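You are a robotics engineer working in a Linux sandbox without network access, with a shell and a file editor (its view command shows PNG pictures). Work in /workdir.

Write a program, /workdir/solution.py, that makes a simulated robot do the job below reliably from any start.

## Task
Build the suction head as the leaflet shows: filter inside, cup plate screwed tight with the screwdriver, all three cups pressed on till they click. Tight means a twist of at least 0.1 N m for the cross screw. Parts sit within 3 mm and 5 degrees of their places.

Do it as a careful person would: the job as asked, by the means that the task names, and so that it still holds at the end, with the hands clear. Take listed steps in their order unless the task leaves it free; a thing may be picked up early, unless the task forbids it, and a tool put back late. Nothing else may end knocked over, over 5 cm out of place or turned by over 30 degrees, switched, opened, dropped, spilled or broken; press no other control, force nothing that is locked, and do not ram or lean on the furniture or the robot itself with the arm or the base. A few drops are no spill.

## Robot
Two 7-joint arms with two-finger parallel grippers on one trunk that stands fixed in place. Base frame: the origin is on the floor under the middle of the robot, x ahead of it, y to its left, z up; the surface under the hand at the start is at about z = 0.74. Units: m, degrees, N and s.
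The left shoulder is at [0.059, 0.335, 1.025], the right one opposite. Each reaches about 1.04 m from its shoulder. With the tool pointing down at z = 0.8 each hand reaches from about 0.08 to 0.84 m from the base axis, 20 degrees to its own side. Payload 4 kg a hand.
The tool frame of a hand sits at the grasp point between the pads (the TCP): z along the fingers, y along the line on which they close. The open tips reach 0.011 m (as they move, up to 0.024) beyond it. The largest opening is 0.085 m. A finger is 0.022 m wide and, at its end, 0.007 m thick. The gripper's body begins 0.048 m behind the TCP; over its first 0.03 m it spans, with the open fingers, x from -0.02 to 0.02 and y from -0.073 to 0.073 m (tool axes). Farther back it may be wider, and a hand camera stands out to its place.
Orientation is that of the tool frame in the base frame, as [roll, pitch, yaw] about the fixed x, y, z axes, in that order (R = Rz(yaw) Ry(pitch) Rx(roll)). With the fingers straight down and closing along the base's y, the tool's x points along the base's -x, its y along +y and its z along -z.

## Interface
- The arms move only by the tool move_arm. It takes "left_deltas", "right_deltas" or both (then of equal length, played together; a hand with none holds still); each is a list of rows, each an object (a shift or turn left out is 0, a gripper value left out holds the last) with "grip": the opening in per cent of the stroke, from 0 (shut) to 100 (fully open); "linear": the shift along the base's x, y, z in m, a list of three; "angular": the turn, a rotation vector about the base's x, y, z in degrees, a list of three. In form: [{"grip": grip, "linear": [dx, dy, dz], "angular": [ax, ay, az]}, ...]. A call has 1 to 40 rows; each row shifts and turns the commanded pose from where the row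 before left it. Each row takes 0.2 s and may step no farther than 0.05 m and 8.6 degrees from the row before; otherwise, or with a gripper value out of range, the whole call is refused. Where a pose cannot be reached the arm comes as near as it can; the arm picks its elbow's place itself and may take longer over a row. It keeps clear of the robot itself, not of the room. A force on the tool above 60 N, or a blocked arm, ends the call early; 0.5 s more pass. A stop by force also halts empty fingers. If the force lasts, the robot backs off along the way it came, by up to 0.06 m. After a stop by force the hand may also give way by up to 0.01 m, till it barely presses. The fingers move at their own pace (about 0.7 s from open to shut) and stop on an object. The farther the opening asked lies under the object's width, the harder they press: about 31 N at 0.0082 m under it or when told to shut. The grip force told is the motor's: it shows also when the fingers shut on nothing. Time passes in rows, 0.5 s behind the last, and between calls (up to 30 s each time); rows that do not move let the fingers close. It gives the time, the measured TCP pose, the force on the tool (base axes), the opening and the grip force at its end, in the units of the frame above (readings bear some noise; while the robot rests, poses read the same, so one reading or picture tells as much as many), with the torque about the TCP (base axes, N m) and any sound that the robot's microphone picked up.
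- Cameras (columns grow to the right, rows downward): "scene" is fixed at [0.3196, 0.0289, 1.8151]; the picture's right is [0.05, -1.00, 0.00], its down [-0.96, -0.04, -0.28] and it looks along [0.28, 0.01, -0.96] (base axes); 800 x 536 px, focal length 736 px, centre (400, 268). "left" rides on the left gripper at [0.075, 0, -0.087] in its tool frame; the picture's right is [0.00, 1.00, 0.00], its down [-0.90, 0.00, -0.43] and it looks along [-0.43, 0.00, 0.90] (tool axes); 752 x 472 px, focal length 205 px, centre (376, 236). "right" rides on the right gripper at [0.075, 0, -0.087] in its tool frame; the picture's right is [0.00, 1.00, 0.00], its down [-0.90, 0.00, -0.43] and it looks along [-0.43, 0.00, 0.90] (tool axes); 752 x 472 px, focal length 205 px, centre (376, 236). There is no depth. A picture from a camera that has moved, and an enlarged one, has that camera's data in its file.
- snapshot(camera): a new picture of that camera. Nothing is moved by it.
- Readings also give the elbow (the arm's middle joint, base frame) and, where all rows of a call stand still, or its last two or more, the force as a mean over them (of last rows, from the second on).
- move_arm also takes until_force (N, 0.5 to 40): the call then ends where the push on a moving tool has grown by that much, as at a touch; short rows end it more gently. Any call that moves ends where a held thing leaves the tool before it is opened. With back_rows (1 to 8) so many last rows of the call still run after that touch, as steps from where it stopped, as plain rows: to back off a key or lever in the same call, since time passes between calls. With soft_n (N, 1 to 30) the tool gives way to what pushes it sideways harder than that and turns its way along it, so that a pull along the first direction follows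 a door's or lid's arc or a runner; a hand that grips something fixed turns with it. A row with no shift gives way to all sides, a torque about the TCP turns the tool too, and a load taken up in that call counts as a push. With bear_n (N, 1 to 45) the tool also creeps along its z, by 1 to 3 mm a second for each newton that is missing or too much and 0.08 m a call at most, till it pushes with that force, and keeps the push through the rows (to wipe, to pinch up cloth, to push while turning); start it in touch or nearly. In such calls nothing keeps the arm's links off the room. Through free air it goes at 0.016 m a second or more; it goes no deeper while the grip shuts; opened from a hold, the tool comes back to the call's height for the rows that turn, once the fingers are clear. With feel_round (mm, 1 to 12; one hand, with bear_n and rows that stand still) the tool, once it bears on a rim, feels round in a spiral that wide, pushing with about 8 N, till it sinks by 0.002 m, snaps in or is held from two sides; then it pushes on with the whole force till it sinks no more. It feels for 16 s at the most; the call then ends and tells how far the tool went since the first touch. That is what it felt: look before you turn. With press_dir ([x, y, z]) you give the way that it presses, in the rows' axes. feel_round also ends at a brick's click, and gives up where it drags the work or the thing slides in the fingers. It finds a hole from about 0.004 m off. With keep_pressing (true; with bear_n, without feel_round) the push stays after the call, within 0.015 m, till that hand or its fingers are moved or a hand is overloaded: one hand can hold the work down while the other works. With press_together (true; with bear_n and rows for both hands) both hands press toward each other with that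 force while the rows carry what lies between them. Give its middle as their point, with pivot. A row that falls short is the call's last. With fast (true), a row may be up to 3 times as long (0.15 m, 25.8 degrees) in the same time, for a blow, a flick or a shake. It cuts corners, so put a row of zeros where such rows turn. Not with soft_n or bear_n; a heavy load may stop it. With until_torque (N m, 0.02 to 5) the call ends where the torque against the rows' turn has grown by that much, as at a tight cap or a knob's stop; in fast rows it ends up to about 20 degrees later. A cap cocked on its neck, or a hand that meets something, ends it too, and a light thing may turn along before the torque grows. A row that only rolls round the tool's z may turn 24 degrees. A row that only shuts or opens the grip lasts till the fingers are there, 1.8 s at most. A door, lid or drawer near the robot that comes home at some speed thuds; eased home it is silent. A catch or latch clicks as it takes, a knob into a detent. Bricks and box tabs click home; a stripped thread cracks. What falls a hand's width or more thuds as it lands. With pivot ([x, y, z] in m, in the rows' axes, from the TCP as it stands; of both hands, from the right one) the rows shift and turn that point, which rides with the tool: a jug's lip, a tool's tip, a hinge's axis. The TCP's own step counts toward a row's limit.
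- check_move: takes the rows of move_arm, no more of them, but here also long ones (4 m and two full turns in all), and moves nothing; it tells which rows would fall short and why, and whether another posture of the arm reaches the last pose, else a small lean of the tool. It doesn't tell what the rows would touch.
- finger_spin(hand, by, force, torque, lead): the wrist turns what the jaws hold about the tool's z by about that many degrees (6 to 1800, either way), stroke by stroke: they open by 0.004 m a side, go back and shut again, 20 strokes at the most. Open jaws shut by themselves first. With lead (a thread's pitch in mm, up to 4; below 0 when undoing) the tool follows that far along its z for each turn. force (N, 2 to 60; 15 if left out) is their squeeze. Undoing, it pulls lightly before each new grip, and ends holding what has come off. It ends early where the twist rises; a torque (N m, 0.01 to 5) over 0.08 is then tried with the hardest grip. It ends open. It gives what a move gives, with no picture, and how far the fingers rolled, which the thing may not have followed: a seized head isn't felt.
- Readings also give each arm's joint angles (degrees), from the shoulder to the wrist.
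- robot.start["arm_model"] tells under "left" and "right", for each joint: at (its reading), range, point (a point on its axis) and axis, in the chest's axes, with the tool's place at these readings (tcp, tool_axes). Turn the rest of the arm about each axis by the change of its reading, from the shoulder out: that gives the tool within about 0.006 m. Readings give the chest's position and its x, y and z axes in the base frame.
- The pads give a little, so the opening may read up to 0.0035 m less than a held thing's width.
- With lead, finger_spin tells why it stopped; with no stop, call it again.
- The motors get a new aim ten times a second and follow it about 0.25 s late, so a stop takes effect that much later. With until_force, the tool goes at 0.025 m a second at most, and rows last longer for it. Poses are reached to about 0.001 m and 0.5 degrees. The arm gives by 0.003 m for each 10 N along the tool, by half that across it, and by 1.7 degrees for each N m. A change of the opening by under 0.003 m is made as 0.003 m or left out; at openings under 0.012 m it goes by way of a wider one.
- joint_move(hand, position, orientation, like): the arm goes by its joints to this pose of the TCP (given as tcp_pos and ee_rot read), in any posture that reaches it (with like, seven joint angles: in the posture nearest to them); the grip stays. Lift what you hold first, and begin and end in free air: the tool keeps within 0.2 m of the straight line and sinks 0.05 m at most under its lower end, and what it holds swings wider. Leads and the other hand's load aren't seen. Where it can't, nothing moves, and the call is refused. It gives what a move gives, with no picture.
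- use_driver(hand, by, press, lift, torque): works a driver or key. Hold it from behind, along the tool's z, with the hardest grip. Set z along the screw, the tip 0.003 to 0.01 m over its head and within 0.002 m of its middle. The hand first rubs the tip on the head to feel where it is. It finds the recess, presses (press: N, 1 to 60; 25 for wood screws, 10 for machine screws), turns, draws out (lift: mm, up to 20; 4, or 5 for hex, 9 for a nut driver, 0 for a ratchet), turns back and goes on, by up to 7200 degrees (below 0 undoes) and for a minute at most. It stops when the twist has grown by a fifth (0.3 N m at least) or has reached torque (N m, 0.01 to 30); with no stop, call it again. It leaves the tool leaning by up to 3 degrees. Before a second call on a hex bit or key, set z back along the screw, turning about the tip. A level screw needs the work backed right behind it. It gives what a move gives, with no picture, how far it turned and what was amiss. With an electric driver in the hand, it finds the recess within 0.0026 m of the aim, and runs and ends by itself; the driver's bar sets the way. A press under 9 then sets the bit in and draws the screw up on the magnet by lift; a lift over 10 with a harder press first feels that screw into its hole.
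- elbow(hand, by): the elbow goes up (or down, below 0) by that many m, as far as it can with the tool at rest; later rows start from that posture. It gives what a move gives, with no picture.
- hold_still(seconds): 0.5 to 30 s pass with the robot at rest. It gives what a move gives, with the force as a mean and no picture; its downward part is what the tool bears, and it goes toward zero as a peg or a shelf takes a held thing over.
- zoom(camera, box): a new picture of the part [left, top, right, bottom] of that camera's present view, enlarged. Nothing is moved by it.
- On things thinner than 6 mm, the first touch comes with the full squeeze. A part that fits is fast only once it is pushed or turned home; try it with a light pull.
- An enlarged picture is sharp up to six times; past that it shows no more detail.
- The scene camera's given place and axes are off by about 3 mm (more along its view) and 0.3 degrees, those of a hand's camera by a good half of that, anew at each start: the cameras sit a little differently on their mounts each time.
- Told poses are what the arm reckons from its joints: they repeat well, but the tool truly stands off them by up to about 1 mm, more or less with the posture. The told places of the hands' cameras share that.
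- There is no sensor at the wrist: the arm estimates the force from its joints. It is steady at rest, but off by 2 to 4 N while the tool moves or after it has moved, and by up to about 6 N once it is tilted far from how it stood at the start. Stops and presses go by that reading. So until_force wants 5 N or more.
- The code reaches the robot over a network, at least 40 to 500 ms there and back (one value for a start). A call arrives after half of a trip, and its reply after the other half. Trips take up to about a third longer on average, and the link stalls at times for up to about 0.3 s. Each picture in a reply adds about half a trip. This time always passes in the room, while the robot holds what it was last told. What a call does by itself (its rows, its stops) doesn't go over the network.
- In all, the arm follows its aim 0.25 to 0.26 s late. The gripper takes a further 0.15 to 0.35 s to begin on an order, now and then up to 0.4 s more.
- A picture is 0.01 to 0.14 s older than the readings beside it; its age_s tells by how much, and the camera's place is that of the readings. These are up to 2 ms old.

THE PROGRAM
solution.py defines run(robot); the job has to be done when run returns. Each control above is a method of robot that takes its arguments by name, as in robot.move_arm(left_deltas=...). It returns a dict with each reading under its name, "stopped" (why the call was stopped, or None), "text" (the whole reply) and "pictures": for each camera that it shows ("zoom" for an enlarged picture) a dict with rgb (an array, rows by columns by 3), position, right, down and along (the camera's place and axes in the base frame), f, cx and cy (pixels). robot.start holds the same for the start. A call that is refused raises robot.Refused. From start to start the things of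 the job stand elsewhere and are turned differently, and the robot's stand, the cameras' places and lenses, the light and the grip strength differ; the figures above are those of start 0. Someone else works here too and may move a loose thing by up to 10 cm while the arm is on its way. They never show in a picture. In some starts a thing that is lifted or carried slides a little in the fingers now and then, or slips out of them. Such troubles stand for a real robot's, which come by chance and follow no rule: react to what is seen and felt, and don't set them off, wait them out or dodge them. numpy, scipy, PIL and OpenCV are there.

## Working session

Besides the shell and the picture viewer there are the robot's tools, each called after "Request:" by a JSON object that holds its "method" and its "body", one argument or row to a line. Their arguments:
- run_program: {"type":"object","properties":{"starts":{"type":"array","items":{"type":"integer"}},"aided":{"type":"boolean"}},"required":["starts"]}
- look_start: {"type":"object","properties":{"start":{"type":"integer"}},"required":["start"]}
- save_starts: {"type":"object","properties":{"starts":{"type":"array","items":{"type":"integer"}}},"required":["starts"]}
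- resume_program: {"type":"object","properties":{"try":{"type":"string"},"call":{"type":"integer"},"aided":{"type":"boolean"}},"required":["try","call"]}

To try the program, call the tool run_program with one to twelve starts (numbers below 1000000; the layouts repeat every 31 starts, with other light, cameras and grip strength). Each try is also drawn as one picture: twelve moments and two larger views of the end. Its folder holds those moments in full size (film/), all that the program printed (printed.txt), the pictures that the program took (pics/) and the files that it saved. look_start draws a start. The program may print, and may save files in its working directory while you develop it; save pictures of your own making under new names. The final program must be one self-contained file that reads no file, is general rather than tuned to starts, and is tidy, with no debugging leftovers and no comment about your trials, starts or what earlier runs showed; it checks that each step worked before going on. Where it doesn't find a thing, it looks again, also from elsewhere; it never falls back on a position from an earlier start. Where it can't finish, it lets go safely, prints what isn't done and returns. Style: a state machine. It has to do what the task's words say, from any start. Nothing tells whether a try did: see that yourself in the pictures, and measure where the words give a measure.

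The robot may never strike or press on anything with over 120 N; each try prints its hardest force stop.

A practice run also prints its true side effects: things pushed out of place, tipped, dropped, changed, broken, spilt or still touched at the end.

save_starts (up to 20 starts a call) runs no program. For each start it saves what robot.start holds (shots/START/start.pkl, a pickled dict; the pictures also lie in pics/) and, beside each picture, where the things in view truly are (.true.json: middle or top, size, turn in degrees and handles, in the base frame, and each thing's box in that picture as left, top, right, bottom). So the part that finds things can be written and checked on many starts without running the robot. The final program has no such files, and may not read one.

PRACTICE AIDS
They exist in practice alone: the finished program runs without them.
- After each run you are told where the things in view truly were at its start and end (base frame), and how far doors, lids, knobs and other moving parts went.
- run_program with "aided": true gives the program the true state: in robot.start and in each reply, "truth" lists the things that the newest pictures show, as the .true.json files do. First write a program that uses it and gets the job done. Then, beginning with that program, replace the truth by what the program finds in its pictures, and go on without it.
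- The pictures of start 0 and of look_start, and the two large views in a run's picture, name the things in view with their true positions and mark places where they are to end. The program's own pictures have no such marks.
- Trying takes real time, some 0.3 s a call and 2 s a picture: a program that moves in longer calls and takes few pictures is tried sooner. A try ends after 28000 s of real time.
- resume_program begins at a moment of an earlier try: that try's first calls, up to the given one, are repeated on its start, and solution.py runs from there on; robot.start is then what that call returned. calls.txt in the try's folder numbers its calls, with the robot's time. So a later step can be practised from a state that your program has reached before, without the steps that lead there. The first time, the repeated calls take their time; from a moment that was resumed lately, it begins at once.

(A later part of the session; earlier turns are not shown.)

```bash
cd /workdir; cat src/30_arm*
```

```text
# ------------------------------------------------------------------------- arms

STROKE = 0.085
UPPER_ARM, FOREARM, WRIST = 0.4208, 0.3143, 0.3095
PAD_HALF_WIDTH, PAD_CORNER = 0.0109, 0.0047
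PARKINGS = ((0.28, 0.55, 90), (0.11, 0.66, 130))


def fingertip(opening):
    """How far the fingertips reach beyond the TCP."""
    return 0.024 - 0.057 * (1 - np.sqrt(1 - (opening / 0.114 - 0.088) ** 2))


def pad(opening):
    """The outline of a finger's pad, halfway between the fingers in the tool frame."""
    tip, arc = fingertip(opening), np.radians(np.linspace(0, 90, 7))
    half = np.column_stack([PAD_HALF_WIDTH - PAD_CORNER * (1 - np.cos(arc)), 0 * arc, tip - PAD_CORNER * (1 - np.sin(arc))])
    half = np.vstack([[PAD_HALF_WIDTH, 0, tip - 0.0372], half])
    return np.vstack([half, half[::-1] * [-1, 1, 1]])


def hand_boxes(opening):
    """The hand as boxes (low corner, high corner) in the tool frame: six of the fingers, then the rest."""
    tip, w = fingertip(opening), opening / 2
    fingers = [((-0.011, w, tip - 0.006), (0.011, w + 0.0075, tip)),
               ((-0.0115, w, tip - 0.034), (0.0115, w + 0.014, tip - 0.006)),
               ((-0.02, w, tip - 0.058), (0.02, w + 0.032, tip - 0.034))]
    fingers += [((a[0], -b[1], a[2]), (b[0], -a[1], b[2])) for a, b in fingers]
    knuckles = max(0.063, w + 0.031)
    return np.array(fingers + [((-0.02, -knuckles, -0.095), (0.02, knuckles, min(tip - 0.052, -0.03))),
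                               ((-0.046, -0.044, -0.15), (0.046, 0.044, -0.076)),
                               ((0.04, -0.02, -0.125), (0.1, 0.02, -0.078)),
                               ((-0.07, -0.05, -0.2), (0.085, 0.05, -0.135)),
                               ((-0.05, -0.05, -0.36), (0.05, 0.05, -0.2))])


@functools.lru_cache
def hand_points(opening):
    """Points all over the hand's surface, in the tool frame."""
    points = []
    for low, high in hand_boxes(opening):
        spacing = 0.003 + 0.07 * (0.024 - high[2])
        lines = [np.linspace(a, b, int((b - a) / spacing) + 2) for a, b in zip(low, high)]
        grid = np.stack(np.meshgrid(*lines), axis=-1).reshape(-1, 3)
        points.append(grid[np.any(np.isclose(grid, low) | np.isclose(grid, high), axis=1)])
    points, outline = np.vstack(points), pad(opening)[:8]
    at_tips = points[:, 2] > outline[1, 2]
    width = np.interp(points[at_tips, 2], outline[:, 2], outline[:, 0])
    points[at_tips, 0] = np.clip(points[at_tips, 0], -width, width)
    return points


def eased(steps):
    """The shares of a way of so many steps, row by row, with a gentle start and end."""
    n = int(np.ceil(steps)) + 2
    pace = np.minimum(2.5, np.minimum(np.arange(1, n + 1), np.arange(n, 0, -1)))
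    return np.cumsum(pace) / pace.sum()


class Arm:
    """One arm: its readings, its camera, and its load in the tool frame."""

    def __init__(self, robot, name, readings):
        self.robot, self.name, self.readings = robot, name, readings
        self.side = 1 if name == "left" else -1
        self.shoulder = np.array([0.059, 0.335 * self.side, 1.025])
        self.parkings = [pose([x, y * self.side, 0.95], tool_axes(yaw * self.side)) for x, y, yaw in PARKINGS]
        self.parking = self.parkings[0]
        self.camera = Camera(robot, name, self.pose)
        self.load, self.at_rest, self.clicks = None, True, 0

    def read(self, key):
        return self.readings[f"{self.name}_{key}"]

    @property
    def pose(self):
        return pose(self.read("tcp_pos"), Rotation.from_euler("xyz", self.read("ee_rot"), degrees=True).as_matrix())

    @property
    def opening(self):
        return self.read("opening")

    @property
    def flipped(self):
        """Whether the shoulder has turned over, which leaves its first joint too little room."""
        return self.read("joint angles")[1] < 0

    @property
    def held(self):
        """The load in the base frame."""
        return Thing(self.load.kind, self.pose @ self.load.pose)

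    @property
    def solids(self):
        """Hulls round the parts of the hand, the six of the fingers first, and round the arm's links."""
        joints, cube = [self.shoulder, self.read("elbow"), origin(backed(self.pose, WRIST))], box(*[(-0.055, 0.055)] * 3)
        return moved(self.pose, [box(*corners.T) for corners in hand_boxes(self.opening)]) \
            + [np.vstack([a + cube, b + cube]) for a, b in zip(joints, joints[1:])]

    def points(self):
        """Points all over the hand and its load, in the tool frame."""
        return np.vstack([hand_points(round(self.opening, 3)), *(self.load.solids if self.load else [])])

    # Reach

    def posture(self, T):
        """For a tool pose: the arm's stretch, the wrist's bend and roll, and the yaw that centres the last joint."""
        way = origin(T) - WRIST * T[:3, 2] - self.shoulder
        stretch = np.linalg.norm(way)
        dip = np.arccos(np.clip((stretch ** 2 + FOREARM ** 2 - UPPER_ARM ** 2) / (2 * stretch * FOREARM), -1, 1))
        forearm = turn([-way[1], way[0], 0], np.degrees(dip)) @ way
        roll = wrap(bearing(swing(T[:3, 2], -Z) @ forearm) - bearing(way))
        return stretch, angle(forearm, T[:3, 2]), roll, bearing(way) + roll + 163 * self.side

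    def strain(self, T):
        """How awkward a tool pose is for this arm: 0 if easy, infinite if out of reach."""
        stretch, bend, roll, middle = self.posture(T)
        last_joint = abs(wrap(yaw_and_lean(T[:3, :3])[0] - middle))
        if not (0.3 < stretch < 0.724 and 22 < bend < 114 and abs(roll) < 125 and last_joint < 155):
            return np.inf
        return sum(max(0, excess) for excess in ((stretch - 0.69) / 0.015, (45 - bend) / 10, (bend - 100) / 7,
                                                 (abs(roll) - 90) / 15, (last_joint - 115) / 15))

    def within_reach(self, T):
        """The pose, drawn level toward the shoulder as far as the arm's length asks."""
        way = origin(backed(T, WRIST)) - self.shoulder
        excess = np.hypot(*way[:2]) - np.sqrt(0.722 ** 2 - way[2] ** 2)
        return shifted(T, -max(0, excess) * unit(way * [1, 1, 0]))

    def path(self, goals, step=0.04, turn_step=7.0):
        """Poses in short steps from the hand's pose through the goals; long turns go the way that the last joint allows."""
        poses, T = [], self.pose
        for goal in goals:
            (yaw, lean), (new_yaw, new_lean) = yaw_and_lean(T[:3, :3]), yaw_and_lean(goal[:3, :3])
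            spin, way = wrap(new_yaw - yaw), origin(goal) - origin(T)
            if abs(spin) > 5 or np.linalg.norm(way) > 0.1:
                middle, new_middle = self.posture(T)[3], self.posture(goal)[3]
                spin = new_middle + wrap(new_yaw - new_middle) - middle - wrap(yaw - middle)
            steps = max(np.linalg.norm(way) / step, (abs(spin) + np.linalg.norm(new_lean - lean)) / turn_step)
            if steps > 1e-3:
                poses += [pose(origin(T) + k * way, tool_axes(yaw + k * spin, lean + k * (new_lean - lean)))
                          for k in eased(steps)]
            T = goal
        return poses or [T]

    def rows(self, poses):
        return [{"linear": (origin(b) - origin(a)).tolist(), "angular": rotation_vector(b[:3, :3] @ a[:3, :3].T).tolist()}
                for a, b in zip([self.pose] + poses, poses)]

    def can_follow(self, goals):
        """Asks the robot whether the whole way through the goals is in reach."""
        poses = self.path(goals)
        poses = poses[::-1][::len(poses) // 40 + 1][::-1]
        try:
            reply = self.robot.check_move(**{self.name + "_deltas": self.rows(poses)})
        except self.robot.Refused:
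            return False
        return "every row is in reach" in reply["text"]

    # Moves

    def call(self, tool, **arguments):
        try:
            reply = getattr(self.robot, tool)(**arguments)
        except self.robot.Refused as refusal:
            raise Setback(f"the robot refused {tool}: {refusal}")
        self.readings.update(reply)
        self.at_rest = tool == "hold_still"
        self.clicks += "snap" in reply["text"].partition("heard")[2]
        if self.load and (self.opening < 0.002 or "left the tool" in (reply["stopped"] or "")):
            name, self.load = self.load.kind.name, None
            raise Setback(f"the {name} slipped out of the {self.name} hand")
        return reply

    def play(self, rows, **options):
        return self.call("move_arm", **{self.name + "_deltas": rows}, **options)

    def move(self, *goals, step=0.04, turn_step=7.0, **options):
        """Moves through the goals; returns why it was stopped, or None."""
        poses = self.path(goals, step, turn_step)
        for first in range(0, len(poses), 40):
            part = poses[first:first + 40]
            stop = self.play(self.rows(part), **options)["stopped"]
            if not stop and not options and not near(self.pose, part[-1], 0.005, 3):
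                stop = self.play(self.rows(self.path(part[-1:], step, turn_step)[:40]))["stopped"]
            if stop or not near(self.pose, part[-1], 0.01, 4):
                return stop or "it fell short"
        return None

    def go(self, *goals, **options):
        stop = self.move(*goals, **options)
        if stop:
            raise Setback(f"the {self.name} hand was stopped: {stop}")

    def rest(self):
        if not self.at_rest:
            self.call("hold_still", seconds=0.6)

    def go_exactly(self, goal):
        """Goes to a nearby pose, and again while the hand comes to rest beside it."""
        for _ in range(3):
            self.rest()
            if near(self.pose, goal, 0.0003, 0.3):
                break
            self.go(goal, step=0.01, turn_step=4)

    def lift(self, height, step=0.015):
        self.go(self.within_reach(raised(self.pose, height)), step=step)
        self.rest()

    def lower(self, depth, force=6.0, step=0.002):
        """Goes down gently; returns whether the hand or its load touched something on the way."""
        return bool(self.move(raised(self.pose, -depth), step=step, until_force=force))

    def press(self, lowest):
        """Pushes down ever harder, till something clicks or the hand sinks to the lowest height; then eases off."""
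        clicks, aim = self.clicks, origin(self.pose)[2]
        while self.clicks == clicks and self.read("wrist_force")[2] < 32 and aim + 0.03 > origin(self.pose)[2] > lowest:
            self.play([{"linear": [0, 0, -0.002]}] * 2 + [{}])
            aim -= 0.004
        self.play([{"linear": [0, 0, (origin(self.pose)[2] - aim) / 4]}] * 4)

    def twist(self, point, axis, degrees, pace):
        """Presses along an axis and turns clockwise about it; returns whether the twist rose and stopped it."""
        step = pose(point, turn(axis, -pace)) @ pose(-point)
        for done in np.arange(0, degrees, 30 * pace):
            count = min(30, round((degrees - done) / pace))
            poses = [np.linalg.matrix_power(step, k + 1) @ self.pose for k in range(count)]
            stop = self.play(self.rows(poses), bear_n=10, press_dir=(-axis).tolist(), until_torque=0.4)["stopped"]
            if stop and "torque" not in stop:
                raise Setback(f"the {self.name} hand was stopped: {stop}")
            if stop:
                return True
        return False

    def grip(self, opening):
        self.play([{"grip": float(np.clip(100 * opening / STROKE, 0, 100))}])

    def let_go(self, opening):
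        self.load = None
        self.grip(opening)
        self.rest()

    # Looks

    def look(self, point=None, radius=None):
        self.rest()
        return self.camera.look(point, radius, self.pose, self.solids[:6])

    def unwind(self):
        """Takes the arm by its joints into its working posture, over the table's near side."""
        self.call("joint_move", hand=self.name, position=[0.36, 0.24 * self.side, 0.95],
                  orientation=[180, 0, wrap(180 + 30 * self.side)], like=[-10, 18, -30, 120, 15, 45, 115])

    def calibrate(self):
        """Learns the table's colour and, from the open fingers' outline, where the camera truly sits."""
        self.grip(STROKE)
        self.lift(-0.09, step=0.03)
        self.camera.balance(self.look(apply(self.pose, [0.05, 0, 0.1]), 0.05))
        pads = [np.vstack([pad(STROKE) + side * y * Y for y in (0.0425, 0.049)]) for side in (1, -1)]
        results = []
        for _ in range(2):
            self.go(shifted(self.pose, 0.09 * self.side * Y))
            self.rest()
            view = self.camera.look(origin(self.pose), 0.05, self.pose)
            seen, quality = fit([view], [("dark", pads)], self.pose, (0.002, 0.002, 0.003), frame=self.pose[:3, :3], rounds=5)
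            results.append((quality, origin(inverse(self.pose) @ seen)))
        quality, offset = max(results, key=lambda result: result[0])
        if quality < 0.25:
            raise Setback(f"the {self.name} camera does not show the fingers")
        self.camera.error = self.camera.error - offset
```

```bash
cd /workdir; cat src/40_bench*
```

```text
# -------------------------------------------------------------------- the bench

class Relief:
    """A map of how high things stand on the table, to keep hands and loads clear of them.

    What is wholly above the ceiling counts as a roof, under which a hand may creep.
    """
    CORNER, CELL, SHAPE = np.array([0.05, -0.7]), 0.001, (1100, 1500)
    MARGINS = (0.001, 0.003, 0.006, 0.012)

    def __init__(self, solids, ceiling):
        self.solids, self.ceiling, self.maps = sorted(solids, key=lambda s: s[:, 2].max()), ceiling, {}

    def cells(self, points):
        return ((points[..., :2] - self.CORNER) / self.CELL).round().astype(np.int32)

    def height(self, points, margin=0, roofless=False):
        """The greatest height within the margin round each point."""
        if (margin, roofless) not in self.maps:
            image = np.full(self.SHAPE, TABLE, np.float32)
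            for solid in self.solids:
                if not roofless or solid[:, 2].min() < self.ceiling:
                    corners = cv2.convexHull(self.cells(solid)[:, ::-1].copy())
                    cv2.fillConvexPoly(image, corners, float(max(TABLE, solid[:, 2].max())))
            self.maps[margin, roofless] = cv2.dilate(image, disc(margin / self.CELL))
        cells = np.clip(self.cells(points), 0, np.array(self.SHAPE) - 1)
        return self.maps[margin, roofless][cells[..., 0], cells[..., 1]]

    def free(self, points, margin, creeping):
        """Which of the points keep this margin from all that stands on the table."""
        z = points[..., 2] + 1e-4
        free = z >= self.height(points, margin)
        return free | (z < self.ceiling - margin) & (z >= self.height(points, margin, True)) if creeping else free

    def roofed(self, points, margin):
        """Those of the points that have the roof over them, give or take the margin."""
        low = points[points[:, 2] < self.ceiling - margin]
        return low[self.height(low, margin) > self.height(low, margin, True)]

    def lift(self, points, clearance):
        """How far the points have to rise to clear all that stands near them."""
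        return float((self.height(points, self.MARGINS[-1]) + clearance - points[:, 2]).max())

    def shows(self, thing, eye):
        """Whether nearly all of a thing can be seen from the eye."""
        rays = np.linspace(np.vstack(thing.solids)[::5], eye, 80)[3:]
        return np.mean(self.free(rays, self.MARGINS[0], True).all(axis=0)) > 0.9

    def room(self, points, creeping=False):
        """The widest of the margins that all the points keep."""
        return max(itertools.takewhile(lambda margin: self.free(points, margin, creeping).all(), self.MARGINS), default=0.0)


def best_place(view, tint, marks, gaps, z, xs, ys, yaws):
    """The level pose at which the marks show this tint and the gaps do not, and how well."""
    image, best = np.clip(view.tint(tint), 0, 0.8), (pose(), -1.0)
    grid = np.stack([*np.meshgrid(xs, ys), np.full((len(ys), len(xs)), z)], axis=-1)

    def mean_at(points):
        pixels = [view.project(grid + p).astype(np.float32) for p in points]
        return np.mean([cv2.remap(image, uv[..., 0], uv[..., 1], cv2.INTER_LINEAR) for uv in pixels], axis=0)

    for yaw in yaws:
        match = mean_at(marks @ turn(Z, yaw).T) - mean_at(gaps @ turn(Z, yaw).T)
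        if match.max() > best[1]:
            best = pose(grid[np.unravel_index(match.argmax(), match.shape)], turn(Z, yaw)), float(match.max())
    return best


def likely_poses(views, tint, marks, around, reach, doubt, face_up):
    """Of many random poses near a point, those at which the marks show this tint most in all the pictures."""
    R = Rotation.random(int(8e7 * reach ** 2), 0).as_matrix()
    R = R[R[:, 2, 2] > 0] if face_up else R
    places = around + np.random.default_rng(0).uniform(-reach, reach, (len(R), 3))
    points, votes = marks @ R.transpose(0, 2, 1) + places[:, None], 0
    for view in views:
        image, scale = np.clip(view.tint(tint), 0, 1), view.scale(around)
        image = smooth(image, 0.6 * doubt * scale) - smooth(image, 2.5 * doubt * scale)
        pixels = np.clip(view.project(points), 0, view.size - 1).astype(int)
        votes = votes + image[pixels[..., 1], pixels[..., 0]].mean(axis=1)
    return [pose(places[i], R[i]) for i in np.argsort(-votes)[:200]]


def find_housing(view):
    T, match = best_place(view, "red", ring(0.0222, 0, n=16), np.vstack([ring(r, 0, n=8) for r in (0.015, 0.029)]),
                          TABLE + HOUSING_TOP, np.arange(0.35, 0.8, 0.0015), np.arange(-0.35, 0.45, 0.0015), [0])
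    return T if match > 0.2 else None


def find_leaflet(view):
    T, match = best_place(view, "blue", LEAFLET_PRINT, LEAFLET_PRINT + 0.025 * Y, TABLE,
                          np.arange(0.7, 1.1, 0.004), np.arange(-0.4, 0.55, 0.004), np.arange(-24, 25, 3))
    return T if match > 0.35 else None


class Bench:
    """What is known of the work place: the fixtures, the head so far, and the loose things."""
    LEAST_QUALITY = {AIR_FILTER: 0.45, CUP_PLATE: 0.45, SCREW: 0.44, SUCTION_CUP: 0.45, DRIVER: 0.35}

    def __init__(self, housing, leaflet):
        self.housing, self.leaflet = housing, leaflet
        self.mounted, self.loose, self.misses = [], [], []

    def all(self, kind):
        return [thing for thing in self.loose if thing.kind is kind]

    def built_in(self, kind):
        return [thing for thing in self.mounted if thing.kind is kind]

    def unseen(self, kind):
        return kind.count - len(self.built_in(kind)) - len(self.all(kind))

    def forget(self, thing):
        self.loose = [other for other in self.loose if other is not thing]

    def note(self, thing):
        """Lists a thing that fits its picture, in place of one at its spot or else of the one seen longest ago."""
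        if thing.quality < self.LEAST_QUALITY[thing.kind]:
            return False
        for other in self.all(thing.kind):
            if apart(other.middle, thing.middle) < 0.6 * thing.kind.radius:
                self.forget(other)
        self.loose.append(thing)
        if self.unseen(thing.kind) < 0:
            self.forget(self.all(thing.kind)[0])
        return True

    def seats(self, kind):
        """The poses in which the parts of a kind belong; the screws as they stand before they are driven."""
        places = {AIR_FILTER: [-FILTER_DEPTH * Z], CUP_PLATE: [0 * Z], SCREW: SCREW_HOLES, SUCTION_CUP: NIPPLES + CUP_SEAT * Z}
        return [self.housing @ pose(place) for place in places[kind]]

    def free_seats(self, kind):
        return [seat for seat in self.seats(kind)
                if all(apart(origin(seat), thing.middle) > 0.02 for thing in self.built_in(kind))]

    def fixed_solids(self):
        return moved(self.housing, BASE_PLATE + HOUSING + RACK + PEGS) + moved(self.leaflet, LEAFLET) \
            + [s for thing in self.mounted for s in thing.solids]

    def relief(self, without=None, more=()):
        loose = [s for thing in self.loose if thing is not without for s in thing.solids]
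        return Relief([*self.fixed_solids(), *loose, *more], origin(self.housing)[2] - 0.001)

    def tops(self, kind):
        """The solids on which a thing may rest: the low ones, and those of the head."""
        if not self.built_in(CUP_PLATE):
            head = HOUSING[:1]
        else:
            head = TRIANGLE + BOSS + [ring(0.002, LOOSE_CUP, c) for c in NIPPLES if kind is SUCTION_CUP]
        return moved(self.housing, BASE_PLATE + RACK), moved(self.housing, head)

    def floors(self, kind, point):
        """The levels on which a thing may rest at this place."""
        def inside(solid):
            return cv2.pointPolygonTest(cv2.convexHull(solid[:, :2].astype(np.float32)), point[:2].tolist(), True)

        low, high = self.tops(kind)
        leeway = 0.002 if kind is SCREW else 0.006
        levels = {round(solid[:, 2].max(), 4) for solid in low + high if inside(solid) > -leeway}
        return levels if any(inside(solid) > leeway for solid in low) else levels | {TABLE}

    def footings(self, kind, view, point):
        """Where a thing may rest that seems to be at this point over the table."""
        height, pixel = point[2] - TABLE, view.project(point)
        levels = {round(solid[:, 2].max(), 4) for tops in self.tops(kind) for solid in tops} | {TABLE}
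        feet = {level: view.at_height(pixel, level + height) - height * Z for level in sorted(levels)}
        return [foot for level, foot in feet.items() if level in self.floors(kind, foot)]

    def on_table(self, point):
        return np.all(np.abs(point - origin(self.housing))[:2] < TABLE_HALF)

    def bare_levels(self, view):
        """For each pixel the height of the bare, level surface that it shows; 0 on and near all else."""
        tops = sum(self.tops(SCREW), [])
        details = RACK_HOLES + (PLATE_HOLES + PIN_HOLE if self.built_in(CUP_PLATE) else TAPPED_HOLES + SEAL + PIN)
        solids = self.fixed_solids() + moved(raised(self.housing, 1e-4), details) \
            + [s for thing in self.loose if thing.kind is not SCREW for s in thing.solids]
        levels = np.full(view.size[::-1], TABLE, np.float32)
        for solid in sorted(solids, key=lambda s: s[:, 2].max()):
            levels[view.cover([solid])] = 0
            if any(np.array_equal(solid, top) for top in tops):
                levels[view.cover([solid[solid[:, 2] > solid[:, 2].max() - 1e-4]])] = solid[:, 2].max()
        levels[view.cover(view.hidden)] = 0
        margin = disc(0.0025 * view.scale(view.at_height((view.size - 1) / 2, TABLE)))
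        return levels * (cv2.erode(levels, margin) == cv2.dilate(levels, margin))

    def recognise(self, kind, view, guesses, doubt, before=None):
        """The resting thing that fits the picture best; in doubt it lies or stands as it was seen before.

        A guess is a footing and a hint of the direction.
        """
        def merit(thing):
            return thing.quality + (0.08 if before and abs(before.axis[2] - thing.axis[2]) < 0.5 else 0)

        poses = [before.pose] if before else []
        for foot, hint in guesses:
            if kind in (AIR_FILTER, SCREW, SUCTION_CUP):
                poses.append(kind.standing(foot))
            if kind in (SCREW, SUCTION_CUP):
                poses.append(kind.upended(foot))
            if kind is CUP_PLATE:
                poses += [kind.standing(foot, hint + a) for a in (0, 120, 240)]
            else:
                poses += [kind.lying(foot, a) for a in ([hint] if kind is DRIVER else range(0, 360, 45))]
        twist = 3 if kind in (CUP_PLATE, DRIVER) else 15
        rough = sorted((self.refit(Thing(kind, T), view, doubt, twist, 3, 64) for T in poses), key=merit)
        best = max(self.rated([self.refit(thing, view, doubt / 2, twist / 3) for thing in rough[-3:]], [view]), key=merit)
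        return best if view.share(np.vstack(best.solids)) > 0.6 else Thing(kind, best.pose, 0.0)

    def recognise_leaning(self, level, views):
        """The thing, tilted any way, that fits pictures from several sides best; level is how it seemed to rest."""
        kind, to_middle = level.kind, pose(level.kind.length / 2 * Z)
        looks = [(name, moved(inverse(to_middle), solids)) for name, solids in self.looks(level)]
        name, solids = ("green", moved(inverse(to_middle), GREEN_ENDS)) if kind is DRIVER else looks[0]
        marks, doubt = np.array([solid.mean(axis=0) for solid in solids]), min(kind.radius / 4, 0.007)
        starts = likely_poses(views, name, marks, level.middle, min(kind.radius, 0.07), doubt, kind in (CUP_PLATE, AIR_FILTER))
        leeway = np.array([[doubt] * 3, [min(15, np.degrees(doubt / kind.radius) * 1.5)] * 3])
        rough = sorted((fit(views, looks, T, *leeway, rounds=2, tries=64) for T in starts), key=lambda r: -r[1])
        fine = [fit(views, looks, T, *leeway / 2, rounds=5) for T, _ in rough[:8]]
        return self.settled(max(self.rated([Thing(kind, T @ inverse(to_middle), quality) for T, quality in fine], views),
                                key=lambda thing: thing.quality))

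    def settled(self, thing):
        """Heights are hard to measure: a thing that was fitted as nearly resting level does so."""
        kind, ends = thing.kind, np.outer([0, thing.kind.length], Z)
        degrees, distance = (14, 0.007) if kind in (SCREW, DRIVER) else (3, 0.004)
        for floor in self.floors(kind, thing.middle):
            foot, yaw = np.append(thing.middle[:2], floor), bearing(thing.pose[:3, 0])
            for T in (kind.lying(foot, bearing(thing.axis)), kind.standing(foot, yaw), kind.upended(foot)):
                if angle(T[:3, 2], thing.axis) < degrees and np.abs(apply(T - thing.pose, ends)).max() < distance:
                    return Thing(kind, T, thing.quality)
        return thing

    def looks(self, thing):
        on_rack = abs(thing.floor - TABLE - RACK_TOP) < 0.002
        return SCREW_ON_WOOD if thing.kind is SCREW and on_rack else thing.kind.looks

    def rated(self, things, views):
        """The fitted things; as outlines alone do not tell a screw, half of its quality is its contrast."""
        if things[0].kind is not SCREW:
            return things
        grounds = [(view, self.bare_levels(view) > 0) for view in views]
        return [Thing(SCREW, t.pose, (t.quality + np.mean([self.contrast(t, *g) for g in grounds])) / 2) for t in things]

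    def contrast(self, screw, view, bare):
        """How much more a screw's pixels look like a screw than the bare ones round them."""
        image, scale = view.shade(self.looks(screw)[0][0]), view.scale(screw.middle)
        inside = view.cover(screw.solids)
        around = grown(inside, 0.004 * scale) & ~grown(inside, 0.0015 * scale) & bare
        if not around.any() or not inside.any():
            return 0.0
        return float(image[inside].mean() - image[around].mean()) * min(1.0, bare[inside].mean() / 0.6)

    def refit(self, thing, view, doubt, twist, rounds=4, tries=160):
        """Fits a thing that rests on a level surface anew."""
        kind, looks = thing.kind, self.looks(thing)
        if kind is not CUP_PLATE and not thing.lies:
            return Thing(kind, *fit([view], looks, thing.pose, (doubt, doubt, 0), rounds=rounds, tries=tries))
        to_middle = pose(kind.length / 2 * Z)
        looks = [(name, moved(inverse(to_middle), solids)) for name, solids in looks]
        frame = axes(Z, X if thing.upright else thing.axis)
        T, quality = fit([view], looks, thing.pose @ to_middle, (doubt, doubt, 0),
                         (0, twist / 2 if kind is SUCTION_CUP else 0, twist), frame, rounds=rounds, tries=tries)
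        return Thing(kind, T @ inverse(to_middle), quality)

    def coloured_spots(self, view, passed_over):
        """What may be a filter, plate, cup or screwdriver in a picture: its kind and guesses of its place."""
        known = [s for thing in self.built_in(SUCTION_CUP) + passed_over for s in thing.solids]
        free = ~grown(view.cover(known + view.hidden + moved(self.leaflet, LEAFLET)), 3)

        def spots(mask, height, least, most):
            return [p for p in view.spots(mask & free, TABLE + height, least, most) if self.on_table(p)][:6]

        rack = grown(view.cover(moved(self.housing, RACK + PEGS)), 5)
        warm = view.tint("orange") > np.where(rack, 0.72, 0.3)
        brass = spots((view.tint("brass") > 0.35) & ~rack, 0.015, 0.004, 0.013)
        green = spots(view.tint("green") > 0.4, 0.017, 0.005, 0.02)
        found = [(SUCTION_CUP, [(p, None)]) for p in spots(view.tint("blue") > 0.5, 0.028, 0.009, 0.03)]
        found += [(AIR_FILTER, [(p, None)]) for p in spots(warm, 0.025, 0.011, 0.026)]
        found.append((CUP_PLATE, [((a + b) / 2 + 0.029 * np.cross(Z, unit(b - a)), bearing(b - a) - 90)
                                  for a, b in itertools.permutations(brass, 2) if 0.07 < apart(a, b) < 0.12]))
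        found.append((DRIVER, [(a - 0.012 * unit(b - a), bearing(b - a))
                               for a, b in itertools.permutations(green, 2) if abs(apart(a, b) - 0.079) < 0.012]))
        found = [(kind, [(foot, hint) for point, hint in guesses for foot in self.footings(kind, view, point)])
                 for kind, guesses in found if len(self.built_in(kind)) < kind.count]
        return [(kind, guesses) for kind, guesses in found if guesses]

    def small_marks(self, view):
        """The footings of what may be a screw in an enlarged picture, the strongest mark first."""
        scale, levels = view.scale(view.at_height((view.size - 1) / 2, TABLE)), self.bare_levels(view)
        grey, bare = view.shade("grey"), levels > 0
        ground = smooth(grey * bare, 0.002 * scale) / smooth(bare, 0.002 * scale).clip(0.01)
        detail = np.minimum(np.abs(smooth(grey, 0.0005 * scale) / ground.clip(0.1) - 1), 0.12)
        marks, plain = smooth(detail * bare, 0.004 * scale), smooth(detail, 2) < 0.02
        peaks = (marks == cv2.dilate(marks, disc(0.006 * scale))) & (marks > 0.018) & bare
        found = []
        for v, u in sorted(np.argwhere(peaks), key=lambda peak: -marks[peak[0], peak[1]]):
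            foot = view.at_height((u, v), levels[v, u] + 0.004) - 0.004 * Z
            around = foot + ring(0.019, 0, n=24)
            if self.on_table(foot) and view.shows(around).all():
                us, vs = view.project(around).round().astype(int).T
                if (plain & bare)[vs, us].sum() >= max(4, 0.7 * bare[vs, us].sum()):
                    found.append(foot)
        return found
```

```bash
cd /workdir; cat src/50_planner*
```

```text
# --------------------------------------------------------------------- planning

HOVER, CLIMB = 0.05, 1.5
ROOM_COST = {0.012: 0, 0.006: 1, 0.003: 3, 0.001: 7, 0.0: np.inf}

# Where to grip the lying screwdriver: place along it, span, cost.
BLADE_GRIPS = [(0.085, 0.006, 0), (0.07, 0.006, 3), (0.055, 0.006, 5), (0.04, 0.006, 7)]
HANDLE_GRIPS = [(0.15, 0.031, 0), (0.165, 0.031, 1), (0.18, 0.031, 3), (0.19, 0.031, 6)]

# Ways to pinch a lying screw: slant to its axis, place along it, span, cost; and its inset in the pads, cost.
SCREW_PINCHES = [(0, 0.0157, 0.011, 0), (0, 0.005, 0.011, 6), (15, 0.0157, 0.013, 2), (30, 0.012, 0.016, 2),
                 (45, 0.0105, 0.018, 4), (60, 0.0095, 0.019, 5), (75, 0.009, 0.019, 6), (90, 0.009, 0.019, 6)]
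SCREW_INSETS = [(0.008, 0), (0.004, 1.5), (-0.004, 1.5), (0.001, 10), (-0.001, 10)]


@dataclass
class Grasp:
    """A way to take a thing: the tool's pose, the span between the fingers, and their play as they come."""
    pose: np.ndarray
    span: float
    play: float
    cost: float
    creeps: bool = False
    arm: Arm = None

    @property
    def opening(self):
        return self.span + self.play

    def before(self, height):
        """The pose from which the hand comes: straight down, or along its fingers if it creeps under a roof."""
        return backed(self.pose, 1.5 * height) if self.creeps else raised(self.pose, height)


def hovers(arm, grasp):
    """Whether the hand stands over a grasp, ready to go down."""
    return near(arm.pose, arm.within_reach(grasp.before(HOVER)), 0.015, 20)


def lookout(arm, point, yaw, relief):
    """The tool pose at a point for a look downward, or as much higher as the bench asks."""
    T = pose(point, tool_axes(yaw))
    return arm.within_reach(raised(T, max(0, relief.lift(apply(T, arm.points()), 0.015))))


def flight(arm, goals, relief, least):
    """Waypoints through the goals that clear the bench and keep the least height over the table; a load stays low."""
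    poses, points = [arm.pose] + arm.path(goals, 0.008, 3), arm.points()
    lifts = np.array([max(relief.lift(p, 0.016), TABLE + least - p[:, 2].min()) for p in (apply(T, points) for T in poses)])
    level = np.array([origin(T)[2] for T in poses])
    heights = level + (lifts if arm.load else np.maximum(lifts, 0))
    heights[[0, -1]] = np.maximum(heights, level)[[0, -1]]
    way = np.cumsum([0] + [apart(origin(a), origin(b)) + difference(a, b)[1] / 1000 for a, b in zip(poses, poses[1:])])
    heights = (heights - CLIMB * np.abs(way[:, None] - way)).max(axis=1)
    heights = np.minimum(np.maximum.accumulate(heights), np.maximum.accumulate(heights[::-1])[::-1])
    corners = cv2.approxPolyDP(np.float32([way, heights]).T.copy(), 0.003, False)[:, 0, 0]
    kept = sorted({0, *np.abs(way - corners[:, None]).argmin(axis=1), len(poses) - 1})
    return [arm.within_reach(raised(poses[i], heights[i] - level[i])) for i in kept]


def hold_of(T, thing):
    """How a thing sits in a hand at pose T. The x axis of a turned part is taken to point toward the wrist."""
    hold = inverse(T) @ thing.pose
    return hold if thing.kind is CUP_PLATE else pose(origin(hold), axes(hold[:3, 2], 0.01 * X - Z))


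def plain_grasps(thing, at, span, more_cost=0.0):
    """Grasps across the axis of a standing or lying thing, so far along it."""
    kind, standing, spot = thing.kind, not thing.lies, thing.along(at)
    tilt = swing(Z, thing.axis * np.sign(thing.axis[2])) if standing else np.eye(3)
    yaws = range(0, 360, 15) if standing else bearing(thing.axis) + np.array([0, 180])
    steep = thing.upright or kind is DRIVER
    pitches = range(-30, 31, 10) if steep else range(-50, 51, 10)
    floor = thing.floor
    for yaw, pitch in itertools.product(yaws, pitches):
        T = pose(spot, tilt @ tool_axes(yaw) @ turn(Y, pitch))
        T = backed(T, fingertip(span) - kind.grip_depth)
        T = raised(T, max(0, floor + 0.003 - apply(T, pad(span))[:, 2].min()))
        for play, cost in ((0.016, 0), (0.008, 2)):
            yield Grasp(T, span, play, more_cost + cost + abs(pitch) / (6 if steep else 25))


def pinch(point, floor, yaw, pitch, inset):
    """The tool pose with the fingertips just over the floor and the point this far inside the pads.

    The inset is counted from the pads' edge on the tool's -x side, or from the other edge if below 0.
    """
    R = tool_axes(yaw) @ turn(Y, pitch)
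    outline = pad(SCREW.width) @ R.T
    low = outline[:, 2].min()
    a, b, level = outline[:-1], outline[1:], low + 0.0045
    cut = (a[:, 2] < level) != (b[:, 2] < level)
    edges = a[cut] + (b - a)[cut] * ((level - a[cut, 2]) / (b - a)[cut, 2])[:, None]
    spot = edges[1 if inset > 0 else 0] + inset * unit(edges[0] - edges[1])
    return pose([*(point - spot)[:2], floor + 0.001 - low], R)


def head_grasps(screw):
    """Grasps on a lying screw's head that leave its shank free."""
    head, floor = screw.along(SCREW.grip_at), screw.middle[2] - SCREW.lying_height
    for pitch, (play, cost) in itertools.product(range(0, 51, 10), ((0.007, 0), (0.004, 2))):
        yield Grasp(pinch(head, floor, bearing(-screw.axis), -pitch, 0.0035), SCREW.width, play, cost + pitch / 10)


def any_screw_grasps(screw):
    """Grasps that are only good for moving a screw: across it, aslant, or end to end."""
    floor = screw.middle[2] - SCREW.lying_height
    for (slant, at, span, cost), (inset, risk) in itertools.product(SCREW_PINCHES, SCREW_INSETS):
        for yaw, pitch in itertools.product({slant, 180 - slant, 180 + slant, -slant % 360}, range(-50, 51, 10)):
            T = pinch(screw.along(at), floor, bearing(screw.axis) + yaw, pitch, inset)
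            for play, more in ((0.007, 0), (0.004, 2)):
                yield Grasp(T, span, play, cost + risk + more + abs(pitch) / 20)


def shank_grasps(screw):
    """Grasps on a screw that stands on its head, aslant so that it can be laid down."""
    for yaw, pitch in itertools.product(range(0, 360, 15), range(-40, 41, 10)):
        T = backed(pose(screw.along(0.005), tool_axes(yaw) @ turn(Y, pitch)), fingertip(0.006) - 0.004)
        yield Grasp(T, 0.006, 0.012, (40 - abs(pitch)) / 10)


def grasps_on(thing, for_good):
    """The ways to take a thing: for good, or just to move it to another place."""
    kind = thing.kind
    if kind is DRIVER:
        grips = BLADE_GRIPS if for_good else BLADE_GRIPS + HANDLE_GRIPS
        return [grasp for grip in grips for grasp in plain_grasps(thing, *grip)]
    if kind is AIR_FILTER and not thing.upright:
        return [] if for_good else plain_grasps(thing, kind.length / 2, kind.width)
    if kind is not SCREW or thing.upright:
        return plain_grasps(thing, kind.grip_at, kind.width)
    if for_good:
        return head_grasps(thing) if thing.lies else []
    if not thing.lies:
        return shank_grasps(thing)
    return [*any_screw_grasps(thing), *plain_grasps(thing, kind.grip_at, kind.width, 12)]


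def awkwardness(arm, T, opening, relief, creeping=False):
    """How tight a tool pose is for reach and room; infinite if it cannot be taken."""
    strain = arm.strain(T)
    if np.isinf(strain):
        return strain
    local = hand_points(round(opening, 3))
    sag = 0.06 * (fingertip(opening) - local[:, 2:])
    return strain + ROOM_COST[relief.room(apply(T, local) - sag * Z, creeping)]


def best_goal(arm, hold, opening, goals, relief, limit=np.inf):
    """Of the goals (a pose of the load and its cost), the best one: its whole cost, and the load's pose."""
    best, release = (limit, None), inverse(hold)
    for goal, cost in goals:
        if cost < best[0]:
            cost += awkwardness(arm, goal @ release, opening, relief)
            best = (cost, goal) if cost < best[0] else best
    return best


def best_grasp(arms, thing, grasps, goals, relief, tried, limit=np.inf):
    """The grasp that takes the thing to one of the goals with the least cost under the limit, or None."""
    grasps, rated = list(grasps), []
    if len(relief.roofed(thing.middle + ring(0.02, 0), 0.012)):
        grasps += [replace(grasp, cost=grasp.cost + 5, creeps=True) for grasp in grasps]
    for grasp, arm in itertools.product(grasps, arms):
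        cost = grasp.cost + awkwardness(arm, grasp.pose, grasp.opening, relief, grasp.creeps)
        if cost < limit and grasp.creeps:
            cost += awkwardness(arm, grasp.before(HOVER), grasp.opening, relief) / 2
        if cost < limit:
            cost += 4 * sum(near(grasp.pose, T, 0.012, 20) for T in tried) + difference(arm.pose, grasp.pose)[1] / 180
            rated.append(replace(grasp, cost=cost - 3 * hovers(arm, grasp), arm=arm))
    best = None
    for grasp in sorted(rated, key=lambda g: g.cost)[:80]:
        if grasp.cost < limit:
            hold = hold_of(grasp.pose, thing)
            cost, goal = best_goal(grasp.arm, hold, grasp.opening, goals, relief, limit - grasp.cost)
            if goal is not None:
                limit = grasp.cost + cost
                best = replace(grasp, cost=limit)
    return best


def spun(seats):
    """Goals for a round part: the seats, turned any way."""
    return [(seat @ pose(R=turn(Z, a)), 0) for seat in seats for a in range(0, 360, 15)]


def spare_places(kind, relief, side):
    """Goals just over bare table that both hands reach; a screw is best left pointing at the arm on this side."""
    grid = [np.array([x, y, TABLE]) for x in np.arange(0.34, 0.53, 0.03) for y in np.arange(-0.2, 0.33, 0.04)]
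    around = np.vstack([ring(r + kind.radius, 0) for r in (-kind.radius, 0, 0.02, 0.04, 0.06)])
    free = [p for p in grid if relief.height(p + around, 0.012).max() < TABLE + 0.001]
    goals = []
    for point, a in itertools.product(sorted(free, key=lambda p: apart(p, (0.44, 0.06)))[:2], range(0, 360, 15)):
        foot = point + 0.003 * Z
        if kind is SCREW:
            cost, tip_raised = abs(wrap(a + 35 * side)) / 40, pose(point + 0.016 * Z, axes(heading(a) - 0.45 * Z, Z))
            goals += [(kind.lying(foot, a), cost), (tip_raised, cost + 8), (kind.standing(foot, a), 14), (kind.upended(foot, a), 22)]
        else:
            goals.append((kind.standing(foot, a), 0))
        if kind is AIR_FILTER:
            goals.append((kind.upended(foot, a), 0))
        if kind in (AIR_FILTER, SUCTION_CUP):
            goals.append((kind.lying(foot, a), 12 + abs(wrap(a - 180)) / 40))
    return sorted(goals, key=lambda goal: goal[1])
```

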